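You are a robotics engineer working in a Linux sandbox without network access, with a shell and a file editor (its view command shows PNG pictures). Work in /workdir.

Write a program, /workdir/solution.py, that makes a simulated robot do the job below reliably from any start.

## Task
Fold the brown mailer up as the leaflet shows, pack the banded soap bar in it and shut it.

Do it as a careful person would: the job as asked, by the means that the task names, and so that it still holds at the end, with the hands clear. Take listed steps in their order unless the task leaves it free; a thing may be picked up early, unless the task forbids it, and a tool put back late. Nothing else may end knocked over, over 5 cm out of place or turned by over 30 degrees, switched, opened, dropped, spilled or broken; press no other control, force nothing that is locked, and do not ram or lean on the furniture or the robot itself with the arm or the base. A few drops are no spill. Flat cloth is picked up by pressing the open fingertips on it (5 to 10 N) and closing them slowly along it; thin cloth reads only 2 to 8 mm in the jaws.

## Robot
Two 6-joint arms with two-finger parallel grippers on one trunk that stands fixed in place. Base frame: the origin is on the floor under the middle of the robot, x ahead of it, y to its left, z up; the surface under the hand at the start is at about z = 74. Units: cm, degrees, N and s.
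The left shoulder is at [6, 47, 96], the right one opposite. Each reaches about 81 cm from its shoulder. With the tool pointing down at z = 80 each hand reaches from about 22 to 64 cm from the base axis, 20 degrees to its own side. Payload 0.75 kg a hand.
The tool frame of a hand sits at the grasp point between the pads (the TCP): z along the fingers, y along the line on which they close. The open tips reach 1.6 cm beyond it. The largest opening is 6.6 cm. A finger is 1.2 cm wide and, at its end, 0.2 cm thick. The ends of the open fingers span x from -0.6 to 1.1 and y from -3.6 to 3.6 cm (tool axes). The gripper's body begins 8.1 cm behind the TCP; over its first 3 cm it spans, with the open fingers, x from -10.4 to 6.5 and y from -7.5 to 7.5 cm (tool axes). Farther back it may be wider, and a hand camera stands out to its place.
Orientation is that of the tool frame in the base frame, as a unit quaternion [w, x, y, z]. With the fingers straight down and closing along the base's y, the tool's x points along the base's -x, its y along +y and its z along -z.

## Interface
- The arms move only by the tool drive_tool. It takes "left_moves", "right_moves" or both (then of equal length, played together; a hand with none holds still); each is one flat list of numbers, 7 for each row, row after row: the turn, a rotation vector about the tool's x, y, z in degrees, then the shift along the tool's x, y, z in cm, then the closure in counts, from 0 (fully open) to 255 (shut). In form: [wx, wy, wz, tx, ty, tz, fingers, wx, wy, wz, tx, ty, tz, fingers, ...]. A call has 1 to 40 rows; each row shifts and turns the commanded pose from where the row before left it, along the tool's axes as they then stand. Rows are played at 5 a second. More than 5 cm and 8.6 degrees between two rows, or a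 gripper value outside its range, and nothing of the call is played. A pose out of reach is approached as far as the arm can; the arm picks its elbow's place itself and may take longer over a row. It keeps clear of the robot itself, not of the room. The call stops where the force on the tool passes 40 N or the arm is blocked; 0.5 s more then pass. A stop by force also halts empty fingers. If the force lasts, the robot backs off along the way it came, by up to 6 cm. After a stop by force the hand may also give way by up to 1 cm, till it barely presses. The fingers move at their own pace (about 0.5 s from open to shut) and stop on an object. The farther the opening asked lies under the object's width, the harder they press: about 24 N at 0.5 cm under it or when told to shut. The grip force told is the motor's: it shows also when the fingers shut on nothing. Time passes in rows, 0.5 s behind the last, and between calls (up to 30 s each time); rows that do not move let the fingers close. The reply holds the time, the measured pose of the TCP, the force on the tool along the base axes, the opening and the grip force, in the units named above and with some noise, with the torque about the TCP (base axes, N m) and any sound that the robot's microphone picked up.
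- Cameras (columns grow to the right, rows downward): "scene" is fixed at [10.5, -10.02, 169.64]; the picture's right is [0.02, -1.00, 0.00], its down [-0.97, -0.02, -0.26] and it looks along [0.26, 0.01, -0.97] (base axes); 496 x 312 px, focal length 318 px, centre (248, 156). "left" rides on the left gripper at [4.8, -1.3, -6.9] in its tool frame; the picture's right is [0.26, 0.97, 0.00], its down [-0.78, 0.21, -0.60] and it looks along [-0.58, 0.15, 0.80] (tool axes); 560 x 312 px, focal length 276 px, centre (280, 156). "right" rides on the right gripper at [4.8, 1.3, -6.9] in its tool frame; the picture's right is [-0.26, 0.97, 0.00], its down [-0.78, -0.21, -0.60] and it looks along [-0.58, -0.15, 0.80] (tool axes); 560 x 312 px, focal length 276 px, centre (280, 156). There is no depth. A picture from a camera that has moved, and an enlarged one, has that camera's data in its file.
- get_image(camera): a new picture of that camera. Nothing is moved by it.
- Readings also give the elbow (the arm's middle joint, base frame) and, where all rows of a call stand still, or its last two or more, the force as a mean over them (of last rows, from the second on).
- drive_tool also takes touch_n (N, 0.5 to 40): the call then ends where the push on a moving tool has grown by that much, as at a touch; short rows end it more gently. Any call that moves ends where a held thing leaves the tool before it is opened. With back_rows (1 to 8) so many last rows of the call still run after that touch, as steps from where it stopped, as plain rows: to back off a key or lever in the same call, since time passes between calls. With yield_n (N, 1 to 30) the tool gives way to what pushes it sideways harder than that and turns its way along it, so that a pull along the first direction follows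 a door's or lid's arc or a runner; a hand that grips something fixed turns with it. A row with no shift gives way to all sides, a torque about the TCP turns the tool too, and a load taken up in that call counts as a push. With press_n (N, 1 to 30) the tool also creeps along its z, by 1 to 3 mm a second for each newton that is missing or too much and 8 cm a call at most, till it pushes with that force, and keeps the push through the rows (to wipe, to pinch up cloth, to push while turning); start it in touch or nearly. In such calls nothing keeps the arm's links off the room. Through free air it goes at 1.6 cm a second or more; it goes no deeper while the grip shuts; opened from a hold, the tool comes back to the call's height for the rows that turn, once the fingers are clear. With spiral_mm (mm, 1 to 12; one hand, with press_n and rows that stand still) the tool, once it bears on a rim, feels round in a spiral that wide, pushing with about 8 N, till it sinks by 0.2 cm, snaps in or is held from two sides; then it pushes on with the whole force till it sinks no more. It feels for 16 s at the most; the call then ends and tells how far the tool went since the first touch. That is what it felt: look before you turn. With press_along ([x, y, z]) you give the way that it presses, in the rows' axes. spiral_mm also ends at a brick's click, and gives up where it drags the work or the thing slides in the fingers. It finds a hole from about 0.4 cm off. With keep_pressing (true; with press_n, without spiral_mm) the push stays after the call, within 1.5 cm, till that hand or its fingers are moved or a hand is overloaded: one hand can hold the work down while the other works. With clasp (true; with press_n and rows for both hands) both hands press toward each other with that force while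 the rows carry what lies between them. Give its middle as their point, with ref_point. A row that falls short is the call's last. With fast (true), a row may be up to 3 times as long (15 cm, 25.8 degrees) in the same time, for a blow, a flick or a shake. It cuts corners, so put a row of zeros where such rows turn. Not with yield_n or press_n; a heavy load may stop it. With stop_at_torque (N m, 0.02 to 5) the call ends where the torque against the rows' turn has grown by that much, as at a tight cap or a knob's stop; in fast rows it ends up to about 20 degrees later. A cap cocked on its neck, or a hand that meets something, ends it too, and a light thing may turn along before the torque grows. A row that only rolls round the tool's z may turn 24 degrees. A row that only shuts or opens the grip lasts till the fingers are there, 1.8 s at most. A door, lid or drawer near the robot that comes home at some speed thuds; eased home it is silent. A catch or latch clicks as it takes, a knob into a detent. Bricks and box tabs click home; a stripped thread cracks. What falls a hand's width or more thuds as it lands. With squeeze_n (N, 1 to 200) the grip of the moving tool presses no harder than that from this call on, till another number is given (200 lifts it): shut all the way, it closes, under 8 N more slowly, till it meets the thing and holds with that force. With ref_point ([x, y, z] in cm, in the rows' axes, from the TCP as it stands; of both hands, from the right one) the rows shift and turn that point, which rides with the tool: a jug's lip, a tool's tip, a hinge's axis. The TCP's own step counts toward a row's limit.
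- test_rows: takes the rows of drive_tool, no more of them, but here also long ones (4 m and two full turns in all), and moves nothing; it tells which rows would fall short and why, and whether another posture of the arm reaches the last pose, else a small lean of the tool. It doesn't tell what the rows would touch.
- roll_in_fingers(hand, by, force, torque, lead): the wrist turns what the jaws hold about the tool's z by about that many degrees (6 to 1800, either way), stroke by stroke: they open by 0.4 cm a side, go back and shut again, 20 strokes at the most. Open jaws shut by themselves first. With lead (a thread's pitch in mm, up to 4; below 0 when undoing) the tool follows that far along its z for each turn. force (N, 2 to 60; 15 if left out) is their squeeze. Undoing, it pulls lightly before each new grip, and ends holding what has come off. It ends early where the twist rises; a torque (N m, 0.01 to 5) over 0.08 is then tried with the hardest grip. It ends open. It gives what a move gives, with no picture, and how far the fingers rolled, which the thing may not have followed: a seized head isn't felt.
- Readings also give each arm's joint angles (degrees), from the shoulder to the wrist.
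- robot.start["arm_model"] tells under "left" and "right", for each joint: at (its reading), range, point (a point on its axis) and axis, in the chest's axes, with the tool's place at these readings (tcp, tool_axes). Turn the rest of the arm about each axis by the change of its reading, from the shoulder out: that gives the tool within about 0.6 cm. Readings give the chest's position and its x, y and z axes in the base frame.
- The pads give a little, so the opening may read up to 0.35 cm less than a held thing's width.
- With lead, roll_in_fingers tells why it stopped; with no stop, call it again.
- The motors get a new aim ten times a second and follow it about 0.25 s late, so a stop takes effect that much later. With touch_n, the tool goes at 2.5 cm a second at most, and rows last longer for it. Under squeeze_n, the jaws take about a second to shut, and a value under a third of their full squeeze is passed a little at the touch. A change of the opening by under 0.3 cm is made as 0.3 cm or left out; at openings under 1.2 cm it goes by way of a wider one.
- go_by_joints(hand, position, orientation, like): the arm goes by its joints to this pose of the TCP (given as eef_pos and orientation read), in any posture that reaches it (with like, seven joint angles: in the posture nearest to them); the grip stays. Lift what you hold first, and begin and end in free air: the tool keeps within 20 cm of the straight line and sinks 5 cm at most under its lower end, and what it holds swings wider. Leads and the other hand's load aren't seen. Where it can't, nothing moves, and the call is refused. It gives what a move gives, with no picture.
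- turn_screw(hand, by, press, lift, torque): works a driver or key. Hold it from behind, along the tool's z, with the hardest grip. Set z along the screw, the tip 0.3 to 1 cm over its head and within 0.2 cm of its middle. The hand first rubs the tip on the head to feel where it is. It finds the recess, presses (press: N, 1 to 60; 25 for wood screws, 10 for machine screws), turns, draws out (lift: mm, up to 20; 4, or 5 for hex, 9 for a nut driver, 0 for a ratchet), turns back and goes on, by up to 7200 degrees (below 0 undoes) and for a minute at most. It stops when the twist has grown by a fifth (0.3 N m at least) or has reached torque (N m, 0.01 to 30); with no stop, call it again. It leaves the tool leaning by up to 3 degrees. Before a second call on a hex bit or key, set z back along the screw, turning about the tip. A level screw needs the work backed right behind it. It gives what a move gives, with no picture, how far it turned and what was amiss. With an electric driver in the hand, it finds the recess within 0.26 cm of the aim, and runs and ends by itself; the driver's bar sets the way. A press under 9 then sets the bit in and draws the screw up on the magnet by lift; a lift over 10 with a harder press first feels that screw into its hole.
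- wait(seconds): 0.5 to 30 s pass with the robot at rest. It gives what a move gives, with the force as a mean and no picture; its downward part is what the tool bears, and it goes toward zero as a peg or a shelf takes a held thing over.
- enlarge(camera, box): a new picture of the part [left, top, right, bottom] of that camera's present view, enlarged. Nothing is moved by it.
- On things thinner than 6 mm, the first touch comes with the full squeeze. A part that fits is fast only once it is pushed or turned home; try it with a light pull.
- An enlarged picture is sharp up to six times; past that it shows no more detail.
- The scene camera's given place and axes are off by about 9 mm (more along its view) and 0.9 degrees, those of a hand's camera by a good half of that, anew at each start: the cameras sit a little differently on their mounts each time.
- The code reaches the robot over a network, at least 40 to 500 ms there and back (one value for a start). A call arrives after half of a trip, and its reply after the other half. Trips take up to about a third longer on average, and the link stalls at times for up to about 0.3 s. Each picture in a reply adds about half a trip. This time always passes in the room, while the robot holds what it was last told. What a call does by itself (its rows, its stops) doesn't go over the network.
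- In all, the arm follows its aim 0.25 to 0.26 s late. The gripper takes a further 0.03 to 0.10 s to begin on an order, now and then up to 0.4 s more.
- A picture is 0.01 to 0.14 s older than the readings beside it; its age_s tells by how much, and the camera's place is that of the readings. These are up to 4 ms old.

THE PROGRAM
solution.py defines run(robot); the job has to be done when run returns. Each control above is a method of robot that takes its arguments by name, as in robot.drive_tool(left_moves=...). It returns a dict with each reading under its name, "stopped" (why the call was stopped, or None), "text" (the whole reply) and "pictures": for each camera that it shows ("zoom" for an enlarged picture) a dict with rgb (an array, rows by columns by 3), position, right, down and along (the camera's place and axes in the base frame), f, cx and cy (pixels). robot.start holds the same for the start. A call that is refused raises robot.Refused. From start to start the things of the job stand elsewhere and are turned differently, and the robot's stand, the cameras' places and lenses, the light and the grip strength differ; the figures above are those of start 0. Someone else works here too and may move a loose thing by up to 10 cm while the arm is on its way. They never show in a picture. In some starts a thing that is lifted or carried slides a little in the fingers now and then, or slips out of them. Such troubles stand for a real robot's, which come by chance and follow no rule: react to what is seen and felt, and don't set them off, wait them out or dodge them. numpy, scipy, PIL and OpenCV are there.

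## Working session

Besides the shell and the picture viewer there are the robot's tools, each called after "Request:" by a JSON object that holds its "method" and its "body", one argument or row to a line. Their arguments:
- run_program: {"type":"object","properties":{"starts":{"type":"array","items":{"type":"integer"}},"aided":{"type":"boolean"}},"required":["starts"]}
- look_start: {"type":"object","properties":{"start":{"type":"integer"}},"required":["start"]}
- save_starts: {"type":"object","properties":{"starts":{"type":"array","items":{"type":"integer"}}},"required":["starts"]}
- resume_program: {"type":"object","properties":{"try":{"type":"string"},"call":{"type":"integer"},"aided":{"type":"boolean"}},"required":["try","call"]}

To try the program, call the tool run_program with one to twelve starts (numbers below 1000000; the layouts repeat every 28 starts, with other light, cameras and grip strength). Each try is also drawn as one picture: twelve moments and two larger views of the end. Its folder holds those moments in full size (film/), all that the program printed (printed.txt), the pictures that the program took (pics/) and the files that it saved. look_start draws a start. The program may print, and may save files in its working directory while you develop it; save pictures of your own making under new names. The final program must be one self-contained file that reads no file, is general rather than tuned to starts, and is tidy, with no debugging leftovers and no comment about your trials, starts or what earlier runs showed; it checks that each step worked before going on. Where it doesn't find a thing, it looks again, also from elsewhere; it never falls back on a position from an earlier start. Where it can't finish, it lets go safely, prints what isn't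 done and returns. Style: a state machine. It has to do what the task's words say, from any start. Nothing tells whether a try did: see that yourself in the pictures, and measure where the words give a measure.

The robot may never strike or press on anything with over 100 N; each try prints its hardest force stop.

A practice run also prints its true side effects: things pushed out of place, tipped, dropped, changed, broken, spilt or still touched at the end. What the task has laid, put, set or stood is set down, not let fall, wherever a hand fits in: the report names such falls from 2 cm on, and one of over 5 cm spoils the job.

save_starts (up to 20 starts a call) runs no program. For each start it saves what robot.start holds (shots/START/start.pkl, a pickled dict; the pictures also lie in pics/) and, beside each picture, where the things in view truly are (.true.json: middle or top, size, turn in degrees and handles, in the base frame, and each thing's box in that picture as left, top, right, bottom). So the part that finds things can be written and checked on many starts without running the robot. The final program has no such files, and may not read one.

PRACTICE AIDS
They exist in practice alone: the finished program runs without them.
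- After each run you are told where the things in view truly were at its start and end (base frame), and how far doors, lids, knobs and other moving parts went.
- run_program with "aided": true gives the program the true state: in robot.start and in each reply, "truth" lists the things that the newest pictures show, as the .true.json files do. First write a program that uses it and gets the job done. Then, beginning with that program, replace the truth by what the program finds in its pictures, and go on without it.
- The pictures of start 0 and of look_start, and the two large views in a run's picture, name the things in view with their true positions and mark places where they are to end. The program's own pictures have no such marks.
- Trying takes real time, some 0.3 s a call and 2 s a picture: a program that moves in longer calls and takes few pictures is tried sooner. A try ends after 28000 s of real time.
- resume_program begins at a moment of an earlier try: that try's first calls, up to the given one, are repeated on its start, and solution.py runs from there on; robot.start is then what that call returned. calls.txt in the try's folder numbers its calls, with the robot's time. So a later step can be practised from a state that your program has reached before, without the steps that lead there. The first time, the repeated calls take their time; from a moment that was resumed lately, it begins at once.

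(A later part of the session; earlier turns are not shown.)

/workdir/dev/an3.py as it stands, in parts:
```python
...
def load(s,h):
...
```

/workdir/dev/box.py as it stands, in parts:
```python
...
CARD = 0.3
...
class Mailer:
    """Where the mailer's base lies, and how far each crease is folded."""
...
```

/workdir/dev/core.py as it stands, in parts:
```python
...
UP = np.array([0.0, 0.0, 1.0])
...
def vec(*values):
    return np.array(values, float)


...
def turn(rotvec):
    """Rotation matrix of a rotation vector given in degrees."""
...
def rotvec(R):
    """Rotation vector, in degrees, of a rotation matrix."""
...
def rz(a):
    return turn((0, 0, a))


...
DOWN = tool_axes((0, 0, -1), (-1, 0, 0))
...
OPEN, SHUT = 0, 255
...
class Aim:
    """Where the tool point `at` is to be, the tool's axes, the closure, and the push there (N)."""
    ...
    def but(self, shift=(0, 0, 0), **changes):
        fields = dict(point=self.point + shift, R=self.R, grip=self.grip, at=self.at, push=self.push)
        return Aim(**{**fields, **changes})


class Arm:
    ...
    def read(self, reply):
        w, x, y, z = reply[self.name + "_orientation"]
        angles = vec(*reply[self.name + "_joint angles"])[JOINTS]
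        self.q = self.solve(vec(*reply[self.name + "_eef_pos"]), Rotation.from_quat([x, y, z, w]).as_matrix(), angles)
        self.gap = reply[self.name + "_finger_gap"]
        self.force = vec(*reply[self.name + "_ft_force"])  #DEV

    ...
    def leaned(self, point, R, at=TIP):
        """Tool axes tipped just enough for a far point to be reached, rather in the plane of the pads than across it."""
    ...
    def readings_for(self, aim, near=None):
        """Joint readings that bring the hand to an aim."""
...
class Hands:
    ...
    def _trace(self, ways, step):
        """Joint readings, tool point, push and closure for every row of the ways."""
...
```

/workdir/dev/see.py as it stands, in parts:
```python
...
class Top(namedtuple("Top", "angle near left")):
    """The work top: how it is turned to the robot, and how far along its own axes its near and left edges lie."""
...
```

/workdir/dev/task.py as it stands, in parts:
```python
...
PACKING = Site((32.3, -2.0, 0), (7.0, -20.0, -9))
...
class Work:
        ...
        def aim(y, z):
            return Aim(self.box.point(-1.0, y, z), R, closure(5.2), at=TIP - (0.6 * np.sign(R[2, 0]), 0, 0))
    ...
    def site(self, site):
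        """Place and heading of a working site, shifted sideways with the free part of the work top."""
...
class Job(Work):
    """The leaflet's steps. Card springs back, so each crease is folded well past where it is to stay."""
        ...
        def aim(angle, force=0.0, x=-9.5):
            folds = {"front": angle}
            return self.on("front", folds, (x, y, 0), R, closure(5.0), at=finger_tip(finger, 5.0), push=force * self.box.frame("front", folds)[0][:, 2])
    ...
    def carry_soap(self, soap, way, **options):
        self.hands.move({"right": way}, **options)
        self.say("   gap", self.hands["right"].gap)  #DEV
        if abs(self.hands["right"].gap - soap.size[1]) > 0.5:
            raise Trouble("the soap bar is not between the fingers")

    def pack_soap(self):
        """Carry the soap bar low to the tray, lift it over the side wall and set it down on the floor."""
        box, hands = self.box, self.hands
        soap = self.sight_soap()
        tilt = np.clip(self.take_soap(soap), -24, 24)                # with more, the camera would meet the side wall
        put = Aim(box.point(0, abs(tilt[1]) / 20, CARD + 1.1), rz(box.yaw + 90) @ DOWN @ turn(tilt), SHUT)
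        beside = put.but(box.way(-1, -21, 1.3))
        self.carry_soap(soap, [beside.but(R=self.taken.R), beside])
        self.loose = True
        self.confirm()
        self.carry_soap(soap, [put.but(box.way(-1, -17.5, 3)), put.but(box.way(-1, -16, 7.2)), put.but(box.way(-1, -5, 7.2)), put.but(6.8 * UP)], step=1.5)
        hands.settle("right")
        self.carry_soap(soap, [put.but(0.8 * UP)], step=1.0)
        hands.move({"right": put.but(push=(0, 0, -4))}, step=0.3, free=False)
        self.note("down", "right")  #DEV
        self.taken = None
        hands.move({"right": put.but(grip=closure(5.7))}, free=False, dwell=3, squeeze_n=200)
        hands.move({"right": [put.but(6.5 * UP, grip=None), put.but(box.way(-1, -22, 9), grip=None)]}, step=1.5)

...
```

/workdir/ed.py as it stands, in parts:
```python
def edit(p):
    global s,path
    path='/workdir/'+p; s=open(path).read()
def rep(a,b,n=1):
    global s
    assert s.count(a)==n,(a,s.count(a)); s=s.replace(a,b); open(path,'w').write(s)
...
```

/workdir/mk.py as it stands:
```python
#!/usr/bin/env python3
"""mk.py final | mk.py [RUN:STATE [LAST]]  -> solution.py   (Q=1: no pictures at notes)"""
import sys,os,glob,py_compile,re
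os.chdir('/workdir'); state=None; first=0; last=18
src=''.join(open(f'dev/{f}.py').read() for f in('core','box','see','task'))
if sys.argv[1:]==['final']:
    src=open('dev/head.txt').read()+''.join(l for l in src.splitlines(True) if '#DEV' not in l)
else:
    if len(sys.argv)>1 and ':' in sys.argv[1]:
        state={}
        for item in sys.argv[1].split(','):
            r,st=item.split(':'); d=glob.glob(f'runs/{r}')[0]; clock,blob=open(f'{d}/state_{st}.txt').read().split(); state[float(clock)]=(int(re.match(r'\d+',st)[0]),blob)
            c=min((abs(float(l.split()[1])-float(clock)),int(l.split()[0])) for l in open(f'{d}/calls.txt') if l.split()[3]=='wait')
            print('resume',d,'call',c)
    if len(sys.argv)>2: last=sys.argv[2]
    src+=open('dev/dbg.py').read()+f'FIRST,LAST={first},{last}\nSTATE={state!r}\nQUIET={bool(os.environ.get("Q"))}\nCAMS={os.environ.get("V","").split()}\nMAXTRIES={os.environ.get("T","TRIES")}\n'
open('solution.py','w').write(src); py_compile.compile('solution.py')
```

```bash
cd /workdir && cat mock.py && cat mf.sh && cat res.py && sed -n 1,382p dev/see.py
```

```text
#!/usr/bin/env python3
"""mock.py stages [first stage to report] [dx dy dyaw]: reach and clearances without the simulator"""
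import sys,pickle,inspect
exec(''.join(open(f'/workdir/dev/{f}.py').read() for f in('core','box','see','task','coll')))
np.set_printoptions(precision=0,suppress=True,linewidth=200)
which=eval(sys.argv[1]); off=vec(*([float(v) for v in sys.argv[2:5]] or [0,0,0]))
STRICT=bool(__import__('os').environ.get('STRICT'))
ROOMONLY=__import__('os').environ.get('ROOMONLY'); SKIP=__import__('os').environ.get('SKIP','soap').split(','); ONLY=__import__('os').environ.get('ONLY')
class Rob:
    wait=lambda s,**k:None
    start=pickle.load(open('/workdir/shots/5/start.pkl','rb'))
SO=Soap(vec(*eval(__import__('os').environ.get('SOAP','46,-27')),74),eval(__import__('os').environ.get('SYAW','14')),SOAP,0); soap_in_place=lambda *a:True; find_soap=lambda v:SO; soap_inside=lambda *a:False; Eyes.hand_view=lambda *a:None
frames=[]; loud=[False]; touched=[]
class Mock(Job):
    def look(s,*a,**k): s.park()
    def confirm(s): pass
    def carry_soap(s,soap,way,**o): s.hands.move({'right':way},**o)
    def shut_on_card(s,name,aim): s.hands.move({name:aim},free=False)
    def sight_soap(s):
        s.hands.travel({'right':s.eyes.stance('right',(8,45,0),SO.centre+2*UP,27)}); return SO
    def snap(s,*a,**k): s.note(a[0] if a else "")
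    def say(s,*a): pass
    def note(s,tag,*a,**k):
        if loud[0]:
            im=draw_state(s.hands,s.box,{h:s.hands[h].q for h in HANDS},{h:s.hands[h].gap for h in HANDS}); cv2.putText(im,tag,(5,15),0,.5,(0,0,0)); frames.append(im)
    def on(s,panel,folds,*a,**k):
        r=Job.on(s,panel,folds,*a,**k); r.folds=folds; touched.clear(); touched.append(panel); return r
job=Mock(Rob()); H=job.hands; job.box=Mailer(*eval(__import__('os').environ.get('BOX','32.4,-4.2,5')))
move0=Hands.move
def follow_(rows,last,free,dwell,**o):
    worst={}; q5=[]; n=len(next(iter(rows.values())))
    for i in range(n):
        for h,tr in rows.items(): a=H[h]; a.q=a.goal=tr[i][0]; a.gap=max(FULL_GAP*(1-tr[i][3]/255),0.6*(o.get('dwell',0)==5 or dwell==5)); q5.append(a.q)
        if loud[0] and (i%2==0 or i==n-1) and (not tagged[0] or i==n-1):
            for k,v in clearances(H,job.box,{h:H[h].q for h in HANDS},{h:H[h].gap for h in HANDS},list(rows),getattr(job,'extra',{})).items(): worst[k]=min(worst.get(k,9),v)
    for h in rows: H[h].aim=last[h]
    H.clicks+=1
    acc[0]+=n; acc[1]+=q5
    for k,v in worst.items(): acc[2][k]=min(acc[2].get(k,9),v)
H._follow=follow_; H.reply={'text':''}; tagged=[False]; acc=[0,[],{}]
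def report(names,STRICT=STRICT):
    q=np.array(acc[1]); bad={k:v for k,v in acc[2].items() if not('finger' in k and (k.split('/')[1] in touched or v==0 or v<1e-3) and '/r.' not in k and not STRICT) and v<(0.25 if 'finger' in k and '/r.' not in k and STRICT!=2 else 1.2) and not any(w in k for w in SKIP) and (not ROOMONLY or k.split('/')[1] in ROOM or '/r.' in k)}
    warn=' '.join(f'q{j+1}={q[:,j].min():.0f}..{q[:,j].max():.0f}' for j,(lo,hi) in {1:(-50,64),2:(38,160),3:(-160,160),4:(14,120),5:(-165,165)}.items() if q[:,j].min()<lo or q[:,j].max()>hi)
    warn+=''.join(f' {h}.lean{v[:2]}' for h,v in leans.items() if np.linalg.norm(v)>2); leans.clear()
    if loud[0] and (bad or warn) and (not ONLY or STRICT==2):
        st=[f for f in inspect.stack()[2:] if f.function not in('<module>',)]
        print(' ','<'.join(f'{f.function}:{f.lineno-L0}' for f in st[:2]),''.join(n[0] for n in names),warn,' '.join(f'{k}={v:.1f}' for k,v in sorted(bad.items(),key=lambda t:t[1])[:7]))
    acc[1]=[]; acc[2]={}
L0=sum(open(f'/workdir/dev/{f}.py').read().count('\n') for f in('core','box','see'))
def move(ways,**o):
    ways={h:[w] if isinstance(w,Aim) else list(w) for h,w in ways.items()}; keep=dict(job.box.folds)
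    for i in range(max(map(len,ways.values()))):
        leg={h:w[min(i,len(w)-1)] for h,w in ways.items()}; tagged[0]=False
        for a in leg.values():
            if getattr(a,'folds',None): job.box.folds.update(a.folds); tagged[0]=True
        move0(H,leg,**o)
    tagged[0]=False; report(ways)
def travel(ways): Hands.travel(H,ways); report(ways,2)
H.move=move; H.travel=travel
job.extra={'soap':_box((25,52),(-38,-20.5),(74,77))}
SH=float(__import__('os').environ.get('SH',0)); LAY=__import__('os').environ.get('LAY'); job.eyes.top=Top(0,19.5,23.5+SH)
if LAY:
    top,pl,so={'15':(Top(45,24.5,-2.1),(42.1,7.3,27),(62.3,-13.3,25)),'27':(Top(45,24.5,-.6),(39.6,7.7,35),(64.4,-12.1,52))}[LAY]
    H['right'].stretch=56.3; job.eyes.top=top; job.box=Mailer(*pl); SO=Soap(vec(*so[:2],74),so[2],SOAP,0); job.extra['soap']=CUBE*SOAP@rz(so[2]).T+SO.centre
    for k in('wood','guests','leaflet'): ROOM[k]=(ROOM[k]+(top.near-19.5,top.left-24,0))@rz(45).T
else:
    for k in('wood','guests'): ROOM[k][:,1]+=SH
    job.extra['soap'][:,1]+=min(SH,0); job.box.centre[1]+=SH; SO.centre[1]+=SH*.8
leaned0=Arm.leaned; leans={}; job.park()
def leaned(a,p,R,at=TIP):
    R2=leaned0(a,p,R,at); v=rotvec(R.T@R2); leans[a.name[0]]=max(leans.get(a.name[0],v),v,key=np.linalg.norm); return R2
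Arm.leaned=leaned
for i,st in enumerate(list(STATES.values())[1:],1):
    loud[0]=i in which
    if i>max(which): break
    if loud[0]: print(i,st.task)
    try:
        if i==1: job.bring_to(job.site(st.place))
        pl=job.site(TURNED if st.place is None else st.place)
        job.box=Mailer(*(pl+off*loud[0]),job.box.folds); keep=dict(job.box.folds)
        st.act(job)
        job.box.folds.update({k:v for k,v in {**{3:dict(front=76),4:dict(lid=4),5:dict(front=68,back=80),6:dict(front=68,back=83),7:dict(front=74),8:dict(lid=4),10:dict(lid=4),11:dict(lid=-43)},**eval(__import__('os').environ.get('FOLDS','{}'))}.get(i,{}).items()})
        job.park(LOW if i==18 else WATCH)

    except Trouble as e:
        import traceback; print('TROUBLE',i,e,[f'{f.name}:{f.lineno-L0}' for f in traceback.extract_tb(e.__traceback__) if f.lineno>L0]); break
print('rows',acc[0])
#!/bin/bash
./mock.py "$@" | sed -E 's/ [lr]\.finger[-+]1\/[a-z ]+=[0-9.]+//g' | grep -v -E '^  [a-z_:0-9<]+ [lr]+ *$'
#!/usr/bin/env python3
"""res.py [RUN]: retries, troubles and result of each start of a run"""
import sys,glob,re,os
runs=sorted(glob.glob('/workdir/runs/*')); n=sys.argv[1] if len(sys.argv)>1 else os.path.basename(runs[-1])[:3]
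for d in sorted(glob.glob(f'/workdir/runs/{n}*')):
    print('#',os.path.basename(d))
    if not os.path.exists(d+'/out.txt'): print(open(d+'/printed.txt').read()); continue
    L=open(d+'/out.txt').read().splitlines(); last=''
    for i,l in enumerate(L):
        if l.startswith('['): last=l
        if '(try' in l: print('   ',last[:170]); print(l)
        elif l.startswith(('TROUBLE','END','   calibrated')) or ('!!' in l and 'click' not in l): print(l[:170])
        elif l.startswith('RESULT'): print('   ',last[:170]); print(l)


# ---------------------------------------------------------------- seeing

class Top(namedtuple("Top", "angle near left")):
    """The work top: how it is turned to the robot, and how far along its own axes its near and left edges lie."""

    def point(self, depth, across):
        return rz(self.angle) @ vec(self.near + depth, self.left - across, TABLE)

    def depth(self, point):
        return (point @ rz(self.angle))[0] - self.near

    def holds(self, points, width):
        """Which points lie in the working area, which begins at the near left corner."""
        u, v, _ = np.moveaxis(points @ rz(self.angle), -1, 0)
        return (self.near < u) & (u < self.near + 45) & (self.left - width < v) & (v < self.left)


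def camera_pose(picture):
    """Place and axes (right, down, along) of a camera as its picture gives them."""
    axes = np.column_stack([picture[key] for key in ("right", "down", "along")])
    return vec(*picture["position"]), Rotation.from_matrix(axes).as_matrix()


def nudged(pose, change):
    """A pose shifted along (cm) and turned about (degrees) its own axes."""
    p, R = pose
    return p + R @ change[:3], R @ turn(change[3:])


def chained(first, second):
    return first[0] + first[1] @ second[0], first[1] @ second[1]


def between(first, second):
    """The second pose in the frame of the first."""
    return first[1].T @ (second[0] - first[0]), first[1].T @ second[1]


class View:
    """A picture, the pose that it was taken from, and what its colours say. Brown beside the work top is no card."""

    def __init__(self, picture, pose, top=None):
        self.pose, self.top, self.f, self.middle = pose, top, picture["f"], vec(picture["cx"], picture["cy"])
        rgb = cv2.GaussianBlur(picture["rgb"].astype(np.float32), (0, 0), 0.8)
        unclipped = rgb[rgb.max(2) < 250]
        white = np.median(unclipped[unclipped[:, 2] >= np.percentile(unclipped[:, 2], 85)], axis=0)
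        red, green, blue = np.moveaxis(rgb / white + 0.02, 2, 0)
        warmth, tint, light = np.log(red / blue), np.log(green / np.sqrt(red * blue)), (red + green + blue) / 3
        self.brown, self.light = red - blue, light
        self.card = ((warmth > 0.25) & (np.abs(tint) < 0.2)).astype(np.float32)
        self.bare = ((self.card == 0) & (light > 0.4)).astype(np.float32)
        self.green = (np.log(green / red) > 0.14) & (tint > 0.07) & (light > 0.2)
        rows, columns = np.indices(light.shape) + 0.5
        self.evidence = self.card * (top.holds(self.ground(np.dstack([columns, rows])), 59) if top else 1) - self.bare

    def project(self, points, pose=None):
        p, R = pose or self.pose
        q = (points - p) @ R
        return self.middle + self.f * q[..., :2] / np.maximum(q[..., 2:], 1.0)

    def ground(self, pixels, height=TABLE):
        """Where the rays through these pixels meet a level plane."""
        p, R = self.pose
        rays = (pixels - self.middle) / self.f @ R[:, :2].T + R[:, 2]
        return p + rays * (height - p[2]) / np.minimum(rays[..., 2:], -1e-3)

    @staticmethod
    def sample(image, pixels):
        return ndimage.map_coordinates(image, [pixels[..., 1] - 0.5, pixels[..., 0] - 0.5], order=1)

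    def plan(self, image, angle, along, across):
        """An image laid out on a grid of the table's plane, the grid turned by `angle`."""
        u, v = np.meshgrid(along, across, indexing="ij")
        return self.sample(image, self.project(np.dstack([u, v, np.full(u.shape, TABLE)]) @ rz(angle).T))

    def mask(self, box):
        """The pixels that the mailer covers."""
        mask = np.zeros(self.card.shape, np.uint8)
        for corners in box.faces():
            cv2.fillPoly(mask, [np.clip((self.project(corners) - 0.5) * 16, -1e5, 1e5).astype(np.int32)], 1, shift=4)
        return mask

    def contour(self, box):
        """Points on the mailer's outline in this view: their panels, spots, pixels and outward normals."""
        low, high, ahead, out = (self.project(box.points(RIM_PANEL, RIM_SPOT + step))
                                 for step in (0, CARD * UP, 0.1 * cross(UP, RIM_OUT), 0.1 * RIM_OUT))
        normals = (ahead - low)[:, ::-1] * (1, -1)
        normals *= (np.sign((normals * (out - low)).sum(1)) / (np.linalg.norm(normals, axis=1) + 1e-9))[:, None]
        upper = (((high - low) * normals).sum(1) > 0)[:, None]
        pixels, mask = np.where(upper, high, low), self.mask(box).astype(np.float32)
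        keep = ((pixels > 4) & (pixels < vec(*mask.shape[::-1]) - 4)).all(1) & (np.linalg.norm(ahead - low, axis=1) > 0.1)
        for step in (2.0, 4.0):
            keep &= self.sample(mask, pixels + step * normals) < 0.3
        return RIM_PANEL[keep], (RIM_SPOT + upper * CARD * UP)[keep], pixels[keep], normals[keep]

    def edges(self, pixels, normals, reach):
        """How far along each normal, within `reach` pixels, card gives way to bare ground (nan: nowhere)."""
        steps = np.arange(-2 * int(reach) - 6, 2 * int(reach) + 7) / 2
        line = pixels[:, None] + normals[:, None] * steps[:, None]
        brown, card, bare = (self.sample(image, line) for image in (self.brown, self.card, self.bare))
        fall = np.maximum(brown[:, 4:-8] - brown[:, 8:-4], 0)
        steps = steps[6:-6]
        merit = fall * card[:, :-12] * bare[:, 12:] * (1 - 0.4 * np.abs(steps) / reach)
        best = merit.argmax(1)
        weights = np.maximum(fall - 0.5 * fall[np.arange(len(best)), best, None], 0) * (np.abs(steps - steps[best, None]) < 1.2)
        return np.where(merit.max(1) > 0.03, weights @ steps / (weights.sum(1) + 1e-9), np.nan)

    def scale(self, box):
        """Pixels to the cm at the mailer."""
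        return self.f / np.linalg.norm(box.centre - self.pose[0])


def search(box, views, reach, swing, step=1.0):
    """The mailer moved, by up to `reach` cm and `swing` degrees, to where its outline suits the views best."""
    offsets = np.arange(-reach, reach + 1e-6, step)
    shifts = np.array([(x, y, 0) for x in offsets for y in offsets])
    yaws = np.arange(-swing, swing + 1e-6, 4 * step)
    scores = np.zeros((len(yaws), len(shifts)))
    for view in views:
        panels, spots, pixels, normals = (column[::3] for column in view.contour(box))
        points = box.points(panels, spots)
        depths = (points - view.pose[0]) @ view.pose[1][:, 2]
        outward = normals @ view.pose[1][:, :2].T * (depths / view.f * view.scale(box) * 0.7 * step)[:, None]
        for i, yaw in enumerate(yaws):
            for sign in (1, -1):
                moved = (points - sign * outward - box.centre) @ rz(yaw).T + box.centre
                scores[i] += sign * view.sample(view.evidence, view.project(moved + shifts[:, None])).sum(1)
    i, k = np.unravel_index(scores.argmax(), scores.shape)
    return Mailer(*(box.place + (*shifts[k, :2], yaws[i])), box.folds)


def align(views, build, leeway, reaches=(1.2, 0.9, 0.6, 0.4, 0.3, 0.3)):
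    """Fit the mailer's outline to the views.

    `build` makes a mailer and the views' poses from numbers that stray from zero by about `leeway`.
    Gives the best numbers, and how many points of the outline were met of how many that were in sight."""
    leeway, x = np.asarray(leeway, float), np.zeros(len(leeway))
    for reach in reaches:
        box, poses = build(x)
        matches, seen = [], 0
        for view, pose in zip(views, poses):
            view.pose = pose
            panels, spots, pixels, normals = view.contour(box)
            offsets = view.edges(pixels, normals, max(reach * view.scale(box), 2))
            found = np.isfinite(offsets)
            seen += (found | (view.sample(np.abs(view.evidence), pixels + 3 * normals) > 0.5)).sum()
            matches.append((panels[found], spots[found], (pixels + normals * offsets[:, None])[found], normals[found] / view.scale(box)))

        def misses(numbers):
            trial, trial_poses = build(numbers)
            return np.concatenate([((view.project(trial.points(panels, spots), pose) - pixels) * normals).sum(1)
                                   for view, pose, (panels, spots, pixels, normals) in zip(views, trial_poses, matches)])
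        miss = misses(x)
        slopes = np.column_stack([(misses(x + step) - miss) * 100 for step in np.diag(leeway / 100)])
        change = np.zeros(len(x))
        for _ in range(4):
            weights = 1 / ((0.25 * reach + 0.1) ** 2 * (1 + ((miss + slopes @ change) / (0.25 * reach)) ** 2))
            change = -np.linalg.solve(slopes.T * weights @ slopes + np.eye(len(x)), slopes.T * weights @ miss + x / leeway)
        x = x + change * leeway
    for view, pose in zip(views, build(x)[1]):
        view.pose = pose
    return x, int((np.abs(miss + slopes @ change) < 0.15).sum()), int(seen)


def locate_camera(view, box):
    """Correct a view's pose by the flat blank; tells whether the blank was seen well enough for that."""
    seeming = search(box, [view], 6, 12)
    back = rz(box.yaw - seeming.yaw)
    guess = box.centre + back @ (view.pose[0] - seeming.centre), back @ view.pose[1]
    _, met, seen = align([view], lambda x: (box, [nudged(guess, x)]), [1.5] * 3 + [3] * 3, (2.0, 1.6, 1.2, 1.2, 0.9, 0.6, 0.4, 0.3, 0.2, 0.2))
    return met > max(50, 0.7 * seen)


def follow(box, views, panels=()):
    """The mailer's place and the folds of these panels as the views have them, and the share of its outline that fits."""
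    poses, count = [view.pose for view in views], 3 + len(panels)

    def build(x):
        folds = {**box.folds, **{panel: box.folds[panel] + change for panel, change in zip(panels, x[3:])}}
        return Mailer(*(box.place + x[:3]), folds), [nudged(pose, vec(0, 0, 0, *x[count + 3 * i:][:3])) for i, pose in enumerate(poses)]
    x, met, seen = align(views, build, [2, 2, 5] + [8] * len(panels) + [0.15] * 3 * len(views))
    for view, pose in zip(views, poses):
        view.pose = pose
    return build(x)[0], met / max(seen, 60)


def likeliest(box, views, choices):
    """Of these sets of folds, the one with which the mailer covers the most card and the least bare ground."""
    def merit(folds):
        trial = Mailer(*box.place, {**box.folds, **folds})
        covered = sum(view.evidence[view.mask(trial) > 0].sum() / view.scale(box) ** 2 for view in views)
        return covered - 0.02 * sum(abs(angle - box.folds[panel]) for panel, angle in folds.items())
    return max(choices, key=merit)


def possible_folds(part):
    """The ways in which a panel, a whole side wall, or the lid with its tuck flap may stand."""
    if part == "closure":
        tucked = [(lid, np.interp(lid, (60, 72, 91), (113, 101, 88))) for lid in np.arange(61.0, 92, 5)]
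        return [{"lid": lid, "tuck": tuck} for lid, tuck in tucked + [(lid, 70.0) for lid in np.arange(-60.0, 86, 5)]]
    if part in HANDS:
        loose = [(outer, curl / 2, curl / 2) for outer in range(0, 75, 10) for curl in range(0, 130, 30)]
        return [*(side_folds(part, *angles) for angles in loose), locked_folds(part)]
    low, high = {"lid": (-65, 95), "tuck": (0, 130)}.get(part, (-25, 115) if " " in part else (0, 110))
    return [{part: float(angle)} for angle in range(low, high + 1, 5)]


def track(box, views, parts=(), reach=12, swing=24):
    """Find the mailer again, these parts newly folded; gives it and the share of its outline that fits."""
    for step in (1.0, 0.5):
        box = search(box, views, reach, swing, step)
        for part in parts:
            if not box.locked(part):
                box.folds.update(likeliest(box, views, possible_folds(part)))
        free = [panel for panel, angle in box.folds.items() if abs(angle) > 2 and not box.locked(panel)]
        box, fit = follow(box, views, free)
        reach, swing = 1.0, 2.0
    return box, fit


def find_top(scene, views):
    """The work top ends where the scene turns dark, and on its left where a wooden table begins."""
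    depths, widths, steps = np.arange(12, 36, 0.5), np.arange(-15, 42, 0.25), {}
    for angle in range(-45, 46, 15):
        light = scene.plan(scene.light, angle, depths, np.arange(-70, 25))
        steps[angle] = ((light[3:] > 0.55) & (light[:-3] < 0.72 * light[3:])).sum(1)
    angle = max(steps, key=lambda angle: steps[angle].max())
    near, ends = depths[np.argmax(steps[angle] > 0.8 * steps[angle].max())] + 1.0, 0
    for view in views:
        bare, wood = (view.plan(image, angle, near + np.arange(3, 38), widths) > 0.5 for image in (view.bare, view.card))
        ends += (bare[:, :-24] & bare[:, 2:-22] & ~bare[:, 6:-18] & wood[:, 14:-10] & wood[:, 24:]).sum(0)
    if ends.max() < 12:
        raise Trouble("the work top's edges are not in sight")
    return Top(angle, near, widths[ends.argmax()] + 1.0)


SOAP = vec(10.5, 5.1, 3.0)
CUBE = np.array([(x, y, z) for x in (-0.5, 0.5) for y in (-0.5, 0.5) for z in (0, 1)])
Soap = namedtuple("Soap", "centre yaw size miss")


def find_soap(views):
    """Fit the soap bar, lying on any of its faces, to the green in the views; None if there is none."""
    blobs = []
    for view in views:
        count, labels, stats, _ = cv2.connectedComponentsWithStats(cv2.morphologyEx(view.green.astype(np.uint8), cv2.MORPH_OPEN, np.ones((2, 2))))
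        rows, columns = np.nonzero((labels > 0) & (stats[labels, cv2.CC_STAT_AREA] > 12))
        pixels = np.column_stack([columns, rows]) + 0.5
        spots = view.ground(pixels, TABLE + 2.5)
        near = view.top.holds(spots + rz(view.top.angle) @ (5, 0, 0), 72)
        if near.sum() > 40:
            near &= np.linalg.norm(spots - np.median(spots[near], axis=0), axis=1) < 11
            blobs.append((view, pixels[near], spots[near]))
    if not blobs:
        return None
    ways = np.array([(cos(a), sin(a)) for a in range(0, 360, 15)]).T
    spots = max((spots for *_, spots in blobs), key=len)
    (x, y), (first, second), heading = cv2.minAreaRect(spots[:, :2].astype(np.float32))

    def misses(place, size):
        corners = CUBE * size @ rz(place[2]).T + (*place[:2], TABLE)
        beyond = [((view.project(corners) @ ways).max(0) - (pixels @ ways).max(0) - 1) * np.linalg.norm(corners[0] - view.pose[0]) / view.f
                  for view, pixels, _ in blobs]
        return np.concatenate(beyond) - 0.2
    fits = [(least_squares(misses, (x, y, heading + 90 * (second > first)), args=(size,), loss="soft_l1", f_scale=0.15), size)
            for size in (SOAP, SOAP[[0, 2, 1]], SOAP[[1, 2, 0]])]
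    fit, size = min(fits, key=lambda pair: pair[0].cost * pair[1][2])
    return Soap(vec(*fit.x[:2], TABLE), (fit.x[2] + 90) % 180 - 90, size, np.median(np.abs(fit.fun)))


def soap_in_place(soap, view):
    """Whether the green that a close view shows lies where the soap bar was found."""
    corners = CUBE * (soap.size + (2.0, 1.0, 0.2)) @ rz(soap.yaw).T + soap.centre
    outline = cv2.fillConvexPoly(np.zeros(view.green.shape, np.uint8), cv2.convexHull(view.project(corners).astype(np.int32)), 1)
    pixels = np.argwhere(view.green)
    near = pixels[np.linalg.norm(view.ground(pixels[:, ::-1] + 0.5) - soap.centre, axis=1) < 16]
    return outline[tuple(near.T)].sum() > max(1500, 0.97 * len(near))


def soap_inside(box, views):
    """Whether the soap bar is seen lying in the tray."""
    spots = np.concatenate([view.ground(np.argwhere(view.green)[:, ::-1] + 0.5, TABLE + CARD + SOAP[2]) for view in views])
    spots = np.abs((spots - box.centre) @ rz(box.yaw))
    near, within = (spots[:, :2] < (16, 20)).all(1).sum(), (spots[:, :2] < (5.0, 8.0)).all(1).sum()
    return within > max(80, 0.9 * near)


# How the hands are held to look at the mailer: (lean, bearing, roll)
WATCH, LOW = (10, 70, 70), (36, 88, 88)
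STANCES = ((15, 55, 0), (25, 55, -60), (50, 90, -150), (50, 120, -30), (35, 90, 0), (50, 120, 0), (35, 90, 30),
           (25, 90, 150), (35, 20, -150), (35, 0, 150), (25, 0, 120))
# How far an arm may be off its readings: joints (degrees), base (cm), camera mount (cm, degrees)
ARM_LEEWAY = vec(0.7, 0.4, 0.6, 2.5, 2.5, 1.5, 0.8, 0.3, 0.15, 0.5, 0.5, 0.5, 0.6, 0.6, 0.6)


class Eyes:
    """The three cameras, and where they truly are."""

    def __init__(self, robot, hands):
        self.robot, self.hands = robot, hands
        pictures = robot.start["pictures"]
        self.given = {name: between(hands[name].pose(), camera_pose(pictures[name])) for name in HANDS}
        self.mounts = dict(self.given)
        self.scene, self.top = View(pictures["scene"], camera_pose(pictures["scene"])), None

    def hand_view(self, name):
        arm, picture = self.hands[name], self.robot.get_image(camera=name)["pictures"][name]
        arm.q = arm.solve(*chained(camera_pose(picture), between(self.given[name], (np.zeros(3), np.eye(3)))), arm.q)
        return View(picture, chained(arm.pose(), self.mounts[name]), self.top)

    def scene_view(self, middle, radius):
        """The scene camera's view, enlarged to what lies within `radius` of a point."""
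        size = vec(*self.scene.card.shape[::-1])
        half = np.minimum(size / size[1] * radius * self.scene.f / np.linalg.norm(middle - self.scene.pose[0]), size / 2)
        centre = np.clip(self.scene.project(middle), half, size - half)
        reply = self.robot.enlarge(camera="scene", box=[int(round(v)) for v in (*(centre - half), *(centre + half))])
        return View(reply["pictures"]["zoom"], self.scene.pose, self.top)

    def views(self, box):
        return [*map(self.hand_view, HANDS), self.scene_view(box.point(3, 0, 4), 24)]

    def stance(self, name, stance, target, distance):
        """Aim of an open hand whose camera has the target a little above its fingertips."""
        R, (offset, axes) = slanted(name, *stance), self.given[name]
        return Aim(target - R @ (distance * axes @ unit((0, -0.2, 1)) + offset), R, OPEN, at=(0, 0, 0))

    def sightings(self, name, box):
        """Joint readings and views of a hand that looks at the flat blank from all round."""
        arm, found = self.hands[name], []
        target = np.clip(box.point(3, 0, 0), (30, -15, 0), (45, 15, TABLE))
        outward = (target - arm.points[1]) * (1, 1, 0)
        target -= unit(outward) * max(np.linalg.norm(outward) - 63, 0)
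        for stance in STANCES:
            self.hands.travel({name: self.stance(name, stance, target, 24)})
            view = self.hand_view(name)
            found.append((arm.q, view))
        return found

    def calibrate(self, box, sightings):
        """Learn from the sightings how the arms are off, roughly at first and then closely; gives the blank."""
        for least in (3, 7):
            poses = {name: [(q, view.pose) for q, view in sightings[name] if locate_camera(view, box)] for name in HANDS}
            box = self.adjust(box, poses, least)
            print("   located", [len(poses[name]) for name in HANDS], box.place)  #DEV
            for name in HANDS:
                for q, view in sightings[name]:
                    view.pose = chained(self.hands[name].pose(q), self.mounts[name])
        return box

    def adjust(self, box, poses, least):
        """Fit both arms and the blank's place to joint readings and true camera poses, leaving out those that disagree."""
        def unpack(x):
            return Mailer(*(box.place + 3 * x[:3])), dict(zip(HANDS, x[3:].reshape(2, -1) * ARM_LEEWAY))

        def misses(x):
            blank, arms = unpack(x)
            rows = []
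            for name, errors in arms.items():
                for q, pose in poses[name]:
                    p, R = self.hands[name].chain(q + errors[:6])[:2]
                    p, R = chained((p + errors[6:9], R), nudged(self.given[name], errors[9:]))
                    true_p, true_R = chained((blank.centre, rz(blank.yaw)), between((box.centre, rz(box.yaw)), pose))
                    rows.append([*(p - true_p + 18 * (R - true_R)[:, 2]), *(0.3 * rotvec(R @ true_R.T))])
            return np.array(rows)
        x = np.zeros(33)
        while True:
            if min(map(len, poses.values())) < least:
                raise Trouble("the flat blank was not seen well enough")
            x = least_squares(lambda x: np.append(misses(x) / 0.1, x), x, loss="soft_l1", f_scale=2.0).x
            sizes = np.linalg.norm(misses(x)[:, :3], axis=1)
            print("   sizes", sizes.round(2))  #DEV
            if sizes.max() < 0.4:
                break
            name, index = [(name, i) for name in HANDS for i in range(len(poses[name]))][sizes.argmax()]
            del poses[name][index]
        blank, arms = unpack(x)
        for name, errors in arms.items():
            self.hands[name].correct(errors[:6], errors[6:9])
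            self.mounts[name] = nudged(self.given[name], errors[9:])
        return blank
```

```bash
cd /workdir && cat > dev/soapscan.py <<'EOF'
import sys,pickle
exec(''.join(open(f'/workdir/dev/{f}.py').read() for f in('core','box','see','task')))
np.set_printoptions(precision=0,suppress=True,linewidth=200)
class Rob:
    start=pickle.load(open('/workdir/shots/5/start.pkl','rb'))
job=Job(Rob()); H=job.hands; A=H['right']
def case(slant,xy,yaw,share):
    job.eyes.top=Top(45,24.5,-.6) if slant else Top(0,19.5,23.5); A.stretch=56.3 if slant else 58.3
    box=Mailer(*job.site(PACKING))
    point,upright=vec(*xy,75.1),rz(yaw)@DOWN
    take=Aim(point,A.leaned(point,upright),SHUT)
    full=rotvec(upright.T@take.R); tilt=np.clip(full,-24,24)
    put=Aim(box.point(0,abs(tilt[1])/20,CARD+1.1),rz(box.yaw+90)@DOWN@turn(tilt),SHUT)
    beside=put.but(box.way(-1,-21,1.3))
    try: A.goal=A.readings_for(take)
    except Trouble: return 'T',full
    A.aim=take.but(1.5*UP)
    way=[A.aim.but(share*(beside.point-A.aim.point)),beside,put.but(box.way(-1,-17.5,3)),put.but(box.way(-1,-16,7.2)),put.but(6.8*UP),put]
    try: rows,_=H._trace({'right':way},2.5)
    except Trouble as e: return 'X',full
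    q=np.array([r[0] for r in rows['right']])
    return ('5' if q[:,4].min()<12 else '4' if abs(q[:,3]).max()>165 else '6' if abs(q[:,5]).max()>165 else '.'),full
for slant,centre in((1,(63,-13)),(0,(44,-27))):
    for share in(1,.5,.25):
        print('slant',slant,'share',share)
        for dx in(-8,0,8):
            print('  '.join(''.join(case(slant,(centre[0]+dx,centre[1]+dy),yaw,share)[0] for yaw in range(-80,91,10)) for dy in(-8,0,8)))
print([case(1,(64.4,-12.1),y,1) for y in (25,52,75)])
EOF
python3 dev/soapscan.py
```

```text
slant 1 share 1
..................  ..................  ....555555....55..
....55...........5  .5X5XX55555555X555  .4XXXXXXXXXXXXXXXX
XXXXXX555555XXXXXX  XXXXXTTTTTXXXTTTTT  TTTTTTTTTTTTTTTTTT
slant 1 share 0.5
..................  ..................  .....555..........
.................5  ...555555.......55  ..5XXX555555X55555
5XXXX555555X5555XX  .XXXXTTTTTXXXTTTTT  TTTTTTTTTTTTTTTTTT
slant 1 share 0.25
..................  ..................  ..................
.................5  ....5555........55  ..55X555555555..55
555X555555555.555X  .5XXXTTTTT555TTTTT  TTTTTTTTTTTTTTTTTT
slant 0 share 1
..................  ..................  ..................
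..................  ..................  ..................
..................  ..................  ..................
slant 0 share 0.5
..................  ..................  ..................
..................  ..................  ..................
..................  ..................  ..................
slant 0 share 0.25
..................  ..................  ..................
..................  ..................  ..................
..................  ..................  ..................
[('5', array([ -1., -34.,  -0.])), ('X', array([  2., -36.,   0.])), ('X', array([  8., -44.,   0.]))]
```

```bash
cd /workdir && python3 - <<'EOF'
import json,glob
for d in sorted(glob.glob('shots/*'),key=lambda s:int(s.split('/')[1])):
    fs=glob.glob(d+'/**/*scene*.true.json',recursive=True)
    if not fs: continue
    T=json.load(open(fs[0])); T=T if isinstance(T,list) else T.get('things',T)
    s=[t for t in T if t['name']=='banded soap bar']; g=[t['centre'][:2] for t in T if 'guest' in t['name']]
    if s: print(d.split('/')[1],s[0]['centre'][:2],s[0]['yaw'],'guest',g[:4])
EOF
```

```text
0 [35.3, -28.0] 21.0 guest [[32.8, -37.0], [38.8, -37.0], [26.8, -37.0], [44.8, -37.0]]
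1 [37.9, -27.6] -24.0 guest [[38.8, -37.0], [44.8, -37.0], [32.8, -37.0], [26.8, -37.0]]
2 [47.4, -29.0] 5.0 guest [[32.8, -37.0], [38.8, -37.0], [26.8, -37.0], [44.8, -37.0]]
3 [32.6, -26.7] -7.0 guest []
4 [48.6, -24.6] 178.0 guest [[44.8, -37.0], [38.8, -37.0], [32.8, -37.0]]
5 [46.8, -27.5] 14.0 guest [[44.8, -37.0], [38.8, -37.0], [32.8, -37.0]]
6 [39.4, -32.4] 11.0 guest [[38.8, -42.0], [32.8, -42.0], [44.8, -42.0], [26.8, -42.0]]
7 [35.8, -32.7] 170.0 guest [[44.8, -42.0], [38.8, -42.0]]
8 [29.1, -28.4] 2.0 guest [[38.8, -37.0], [44.8, -37.0], [32.8, -37.0], [26.8, -37.0]]
9 [41.2, -26.3] -168.0 guest [[44.8, -37.0], [38.8, -37.0], [32.8, -37.0], [26.8, -37.0]]
10 [34.0, -23.9] 14.0 guest []
11 [39.2, -31.0] 34.0 guest []
12 [37.0, -28.6] 2.0 guest [[44.8, -37.0], [38.8, -37.0], [32.8, -37.0], [26.8, -37.0]]
13 [32.0, -28.3] -173.0 guest [[44.8, -37.0], [38.8, -37.0], [32.8, -37.0], [26.8, -37.0]]
14 [37.7, -26.8] 29.0 guest [[38.8, -37.0], [32.8, -37.0], [44.8, -37.0], [26.8, -37.0]]
15 [62.3, -13.3] 25.0 guest []
16 [49.6, -24.3] -3.0 guest [[38.8, -37.0], [32.8, -37.0], [44.8, -37.0], [26.8, -37.0]]
17 [40.7, -26.8] 7.0 guest [[32.8, -37.0], [38.8, -37.0], [26.8, -37.0], [44.8, -37.0]]
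18 [28.1, -30.0] -179.0 guest [[38.8, -42.0], [44.8, -42.0], [32.8, -42.0], [26.8, -42.0]]
19 [28.1, -33.4] -4.0 guest [[44.8, -42.0], [38.8, -42.0], [32.8, -42.0], [26.8, -42.0]]
20 [31.9, -23.7] -13.0 guest [[38.8, -32.0], [44.8, -32.0], [32.8, -32.0], [26.8, -32.0]]
21 [49.6, -25.0] 17.0 guest [[44.8, -37.0], [38.8, -37.0], [32.8, -37.0], [26.8, -37.0]]
22 [44.9, -25.4] 36.0 guest [[38.8, -37.0], [32.8, -37.0], [44.8, -37.0], [26.8, -37.0]]
23 [38.8, -28.0] -21.0 guest [[32.8, -37.0]]
24 [33.0, -32.5] 0.0 guest [[32.8, -42.0], [38.8, -42.0], [26.8, -42.0], [44.8, -42.0]]
25 [28.9, -26.1] -29.0 guest []
26 [35.3, -25.8] 11.0 guest []
27 [64.4, -12.1] -128.0 guest []
34 [39.4, -32.4] 11.0 guest [[38.8, -42.0], [32.8, -42.0], [44.8, -42.0], [26.8, -42.0]]
38 [34.0, -23.9] 14.0 guest []
43 [62.3, -13.3] 25.0 guest []
71 [62.3, -13.3] 25.0 guest []
```

```bash
cd /workdir && python3 - <<'EOF'
exec(open('/workdir/ed.py').read()); edit('dev/task.py')
rep('''        self.carry_soap(soap, [beside.but(R=self.taken.R), beside])
''','''        lifted = hands["right"].aim
        across = beside.point - lifted.point
        self.carry_soap(soap, [lifted.but(across * min(8 / np.linalg.norm(across), 1)), beside])    # it turns once it is clear of its neighbours
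''')
EOF
LAY=27 ./mf.sh "range(12,13)"; LAY=15 ./mf.sh "range(12,13)"; ./mf.sh "range(12,13)"; Q=1 ./mk.py; cat ed.py
```

```text
12 pack the soap bar
  sight_soap:-887<pack_soap:658 r  r.lean[ -2. -15.] 
  take_soap:638<pack_soap:659 r  r.lean[  2. -36.] 
  pack_soap:670 r  r.cam/right inner=0.6 r.cam/right top=0.7 r.rail/lid=1.1 r.cam/right front ear=1.2
  pack_soap:673 r  r.cam/right inner=0.6 r.cam/right top=0.7 r.rail/lid=1.1 r.cam/right front ear=1.2
rows 1824
12 pack the soap bar
  sight_soap:-887<pack_soap:658 r  r.lean[-1. -7.] 
  take_soap:638<pack_soap:659 r  r.lean[ -0. -27.] 
  carry_soap:-890<pack_soap:669 r  r.rail/lid=1.1
  pack_soap:670 r  r.rail/lid=0.5 r.cam/right inner=0.6 r.cam/right top=0.7
  pack_soap:673 r  r.rail/lid=0.5 r.cam/right inner=0.6 r.cam/right top=0.7
rows 1818
12 pack the soap bar
rows 1816
def edit(p):
    global s,path
    path='/workdir/'+p; s=open(path).read()
def rep(a,b,n=1):
    global s
    assert s.count(a)==n,(a,s.count(a)); s=s.replace(a,b); open(path,'w').write(s)
def span(a,b): return s[s.index(a):s.index(b) if b else None]
```

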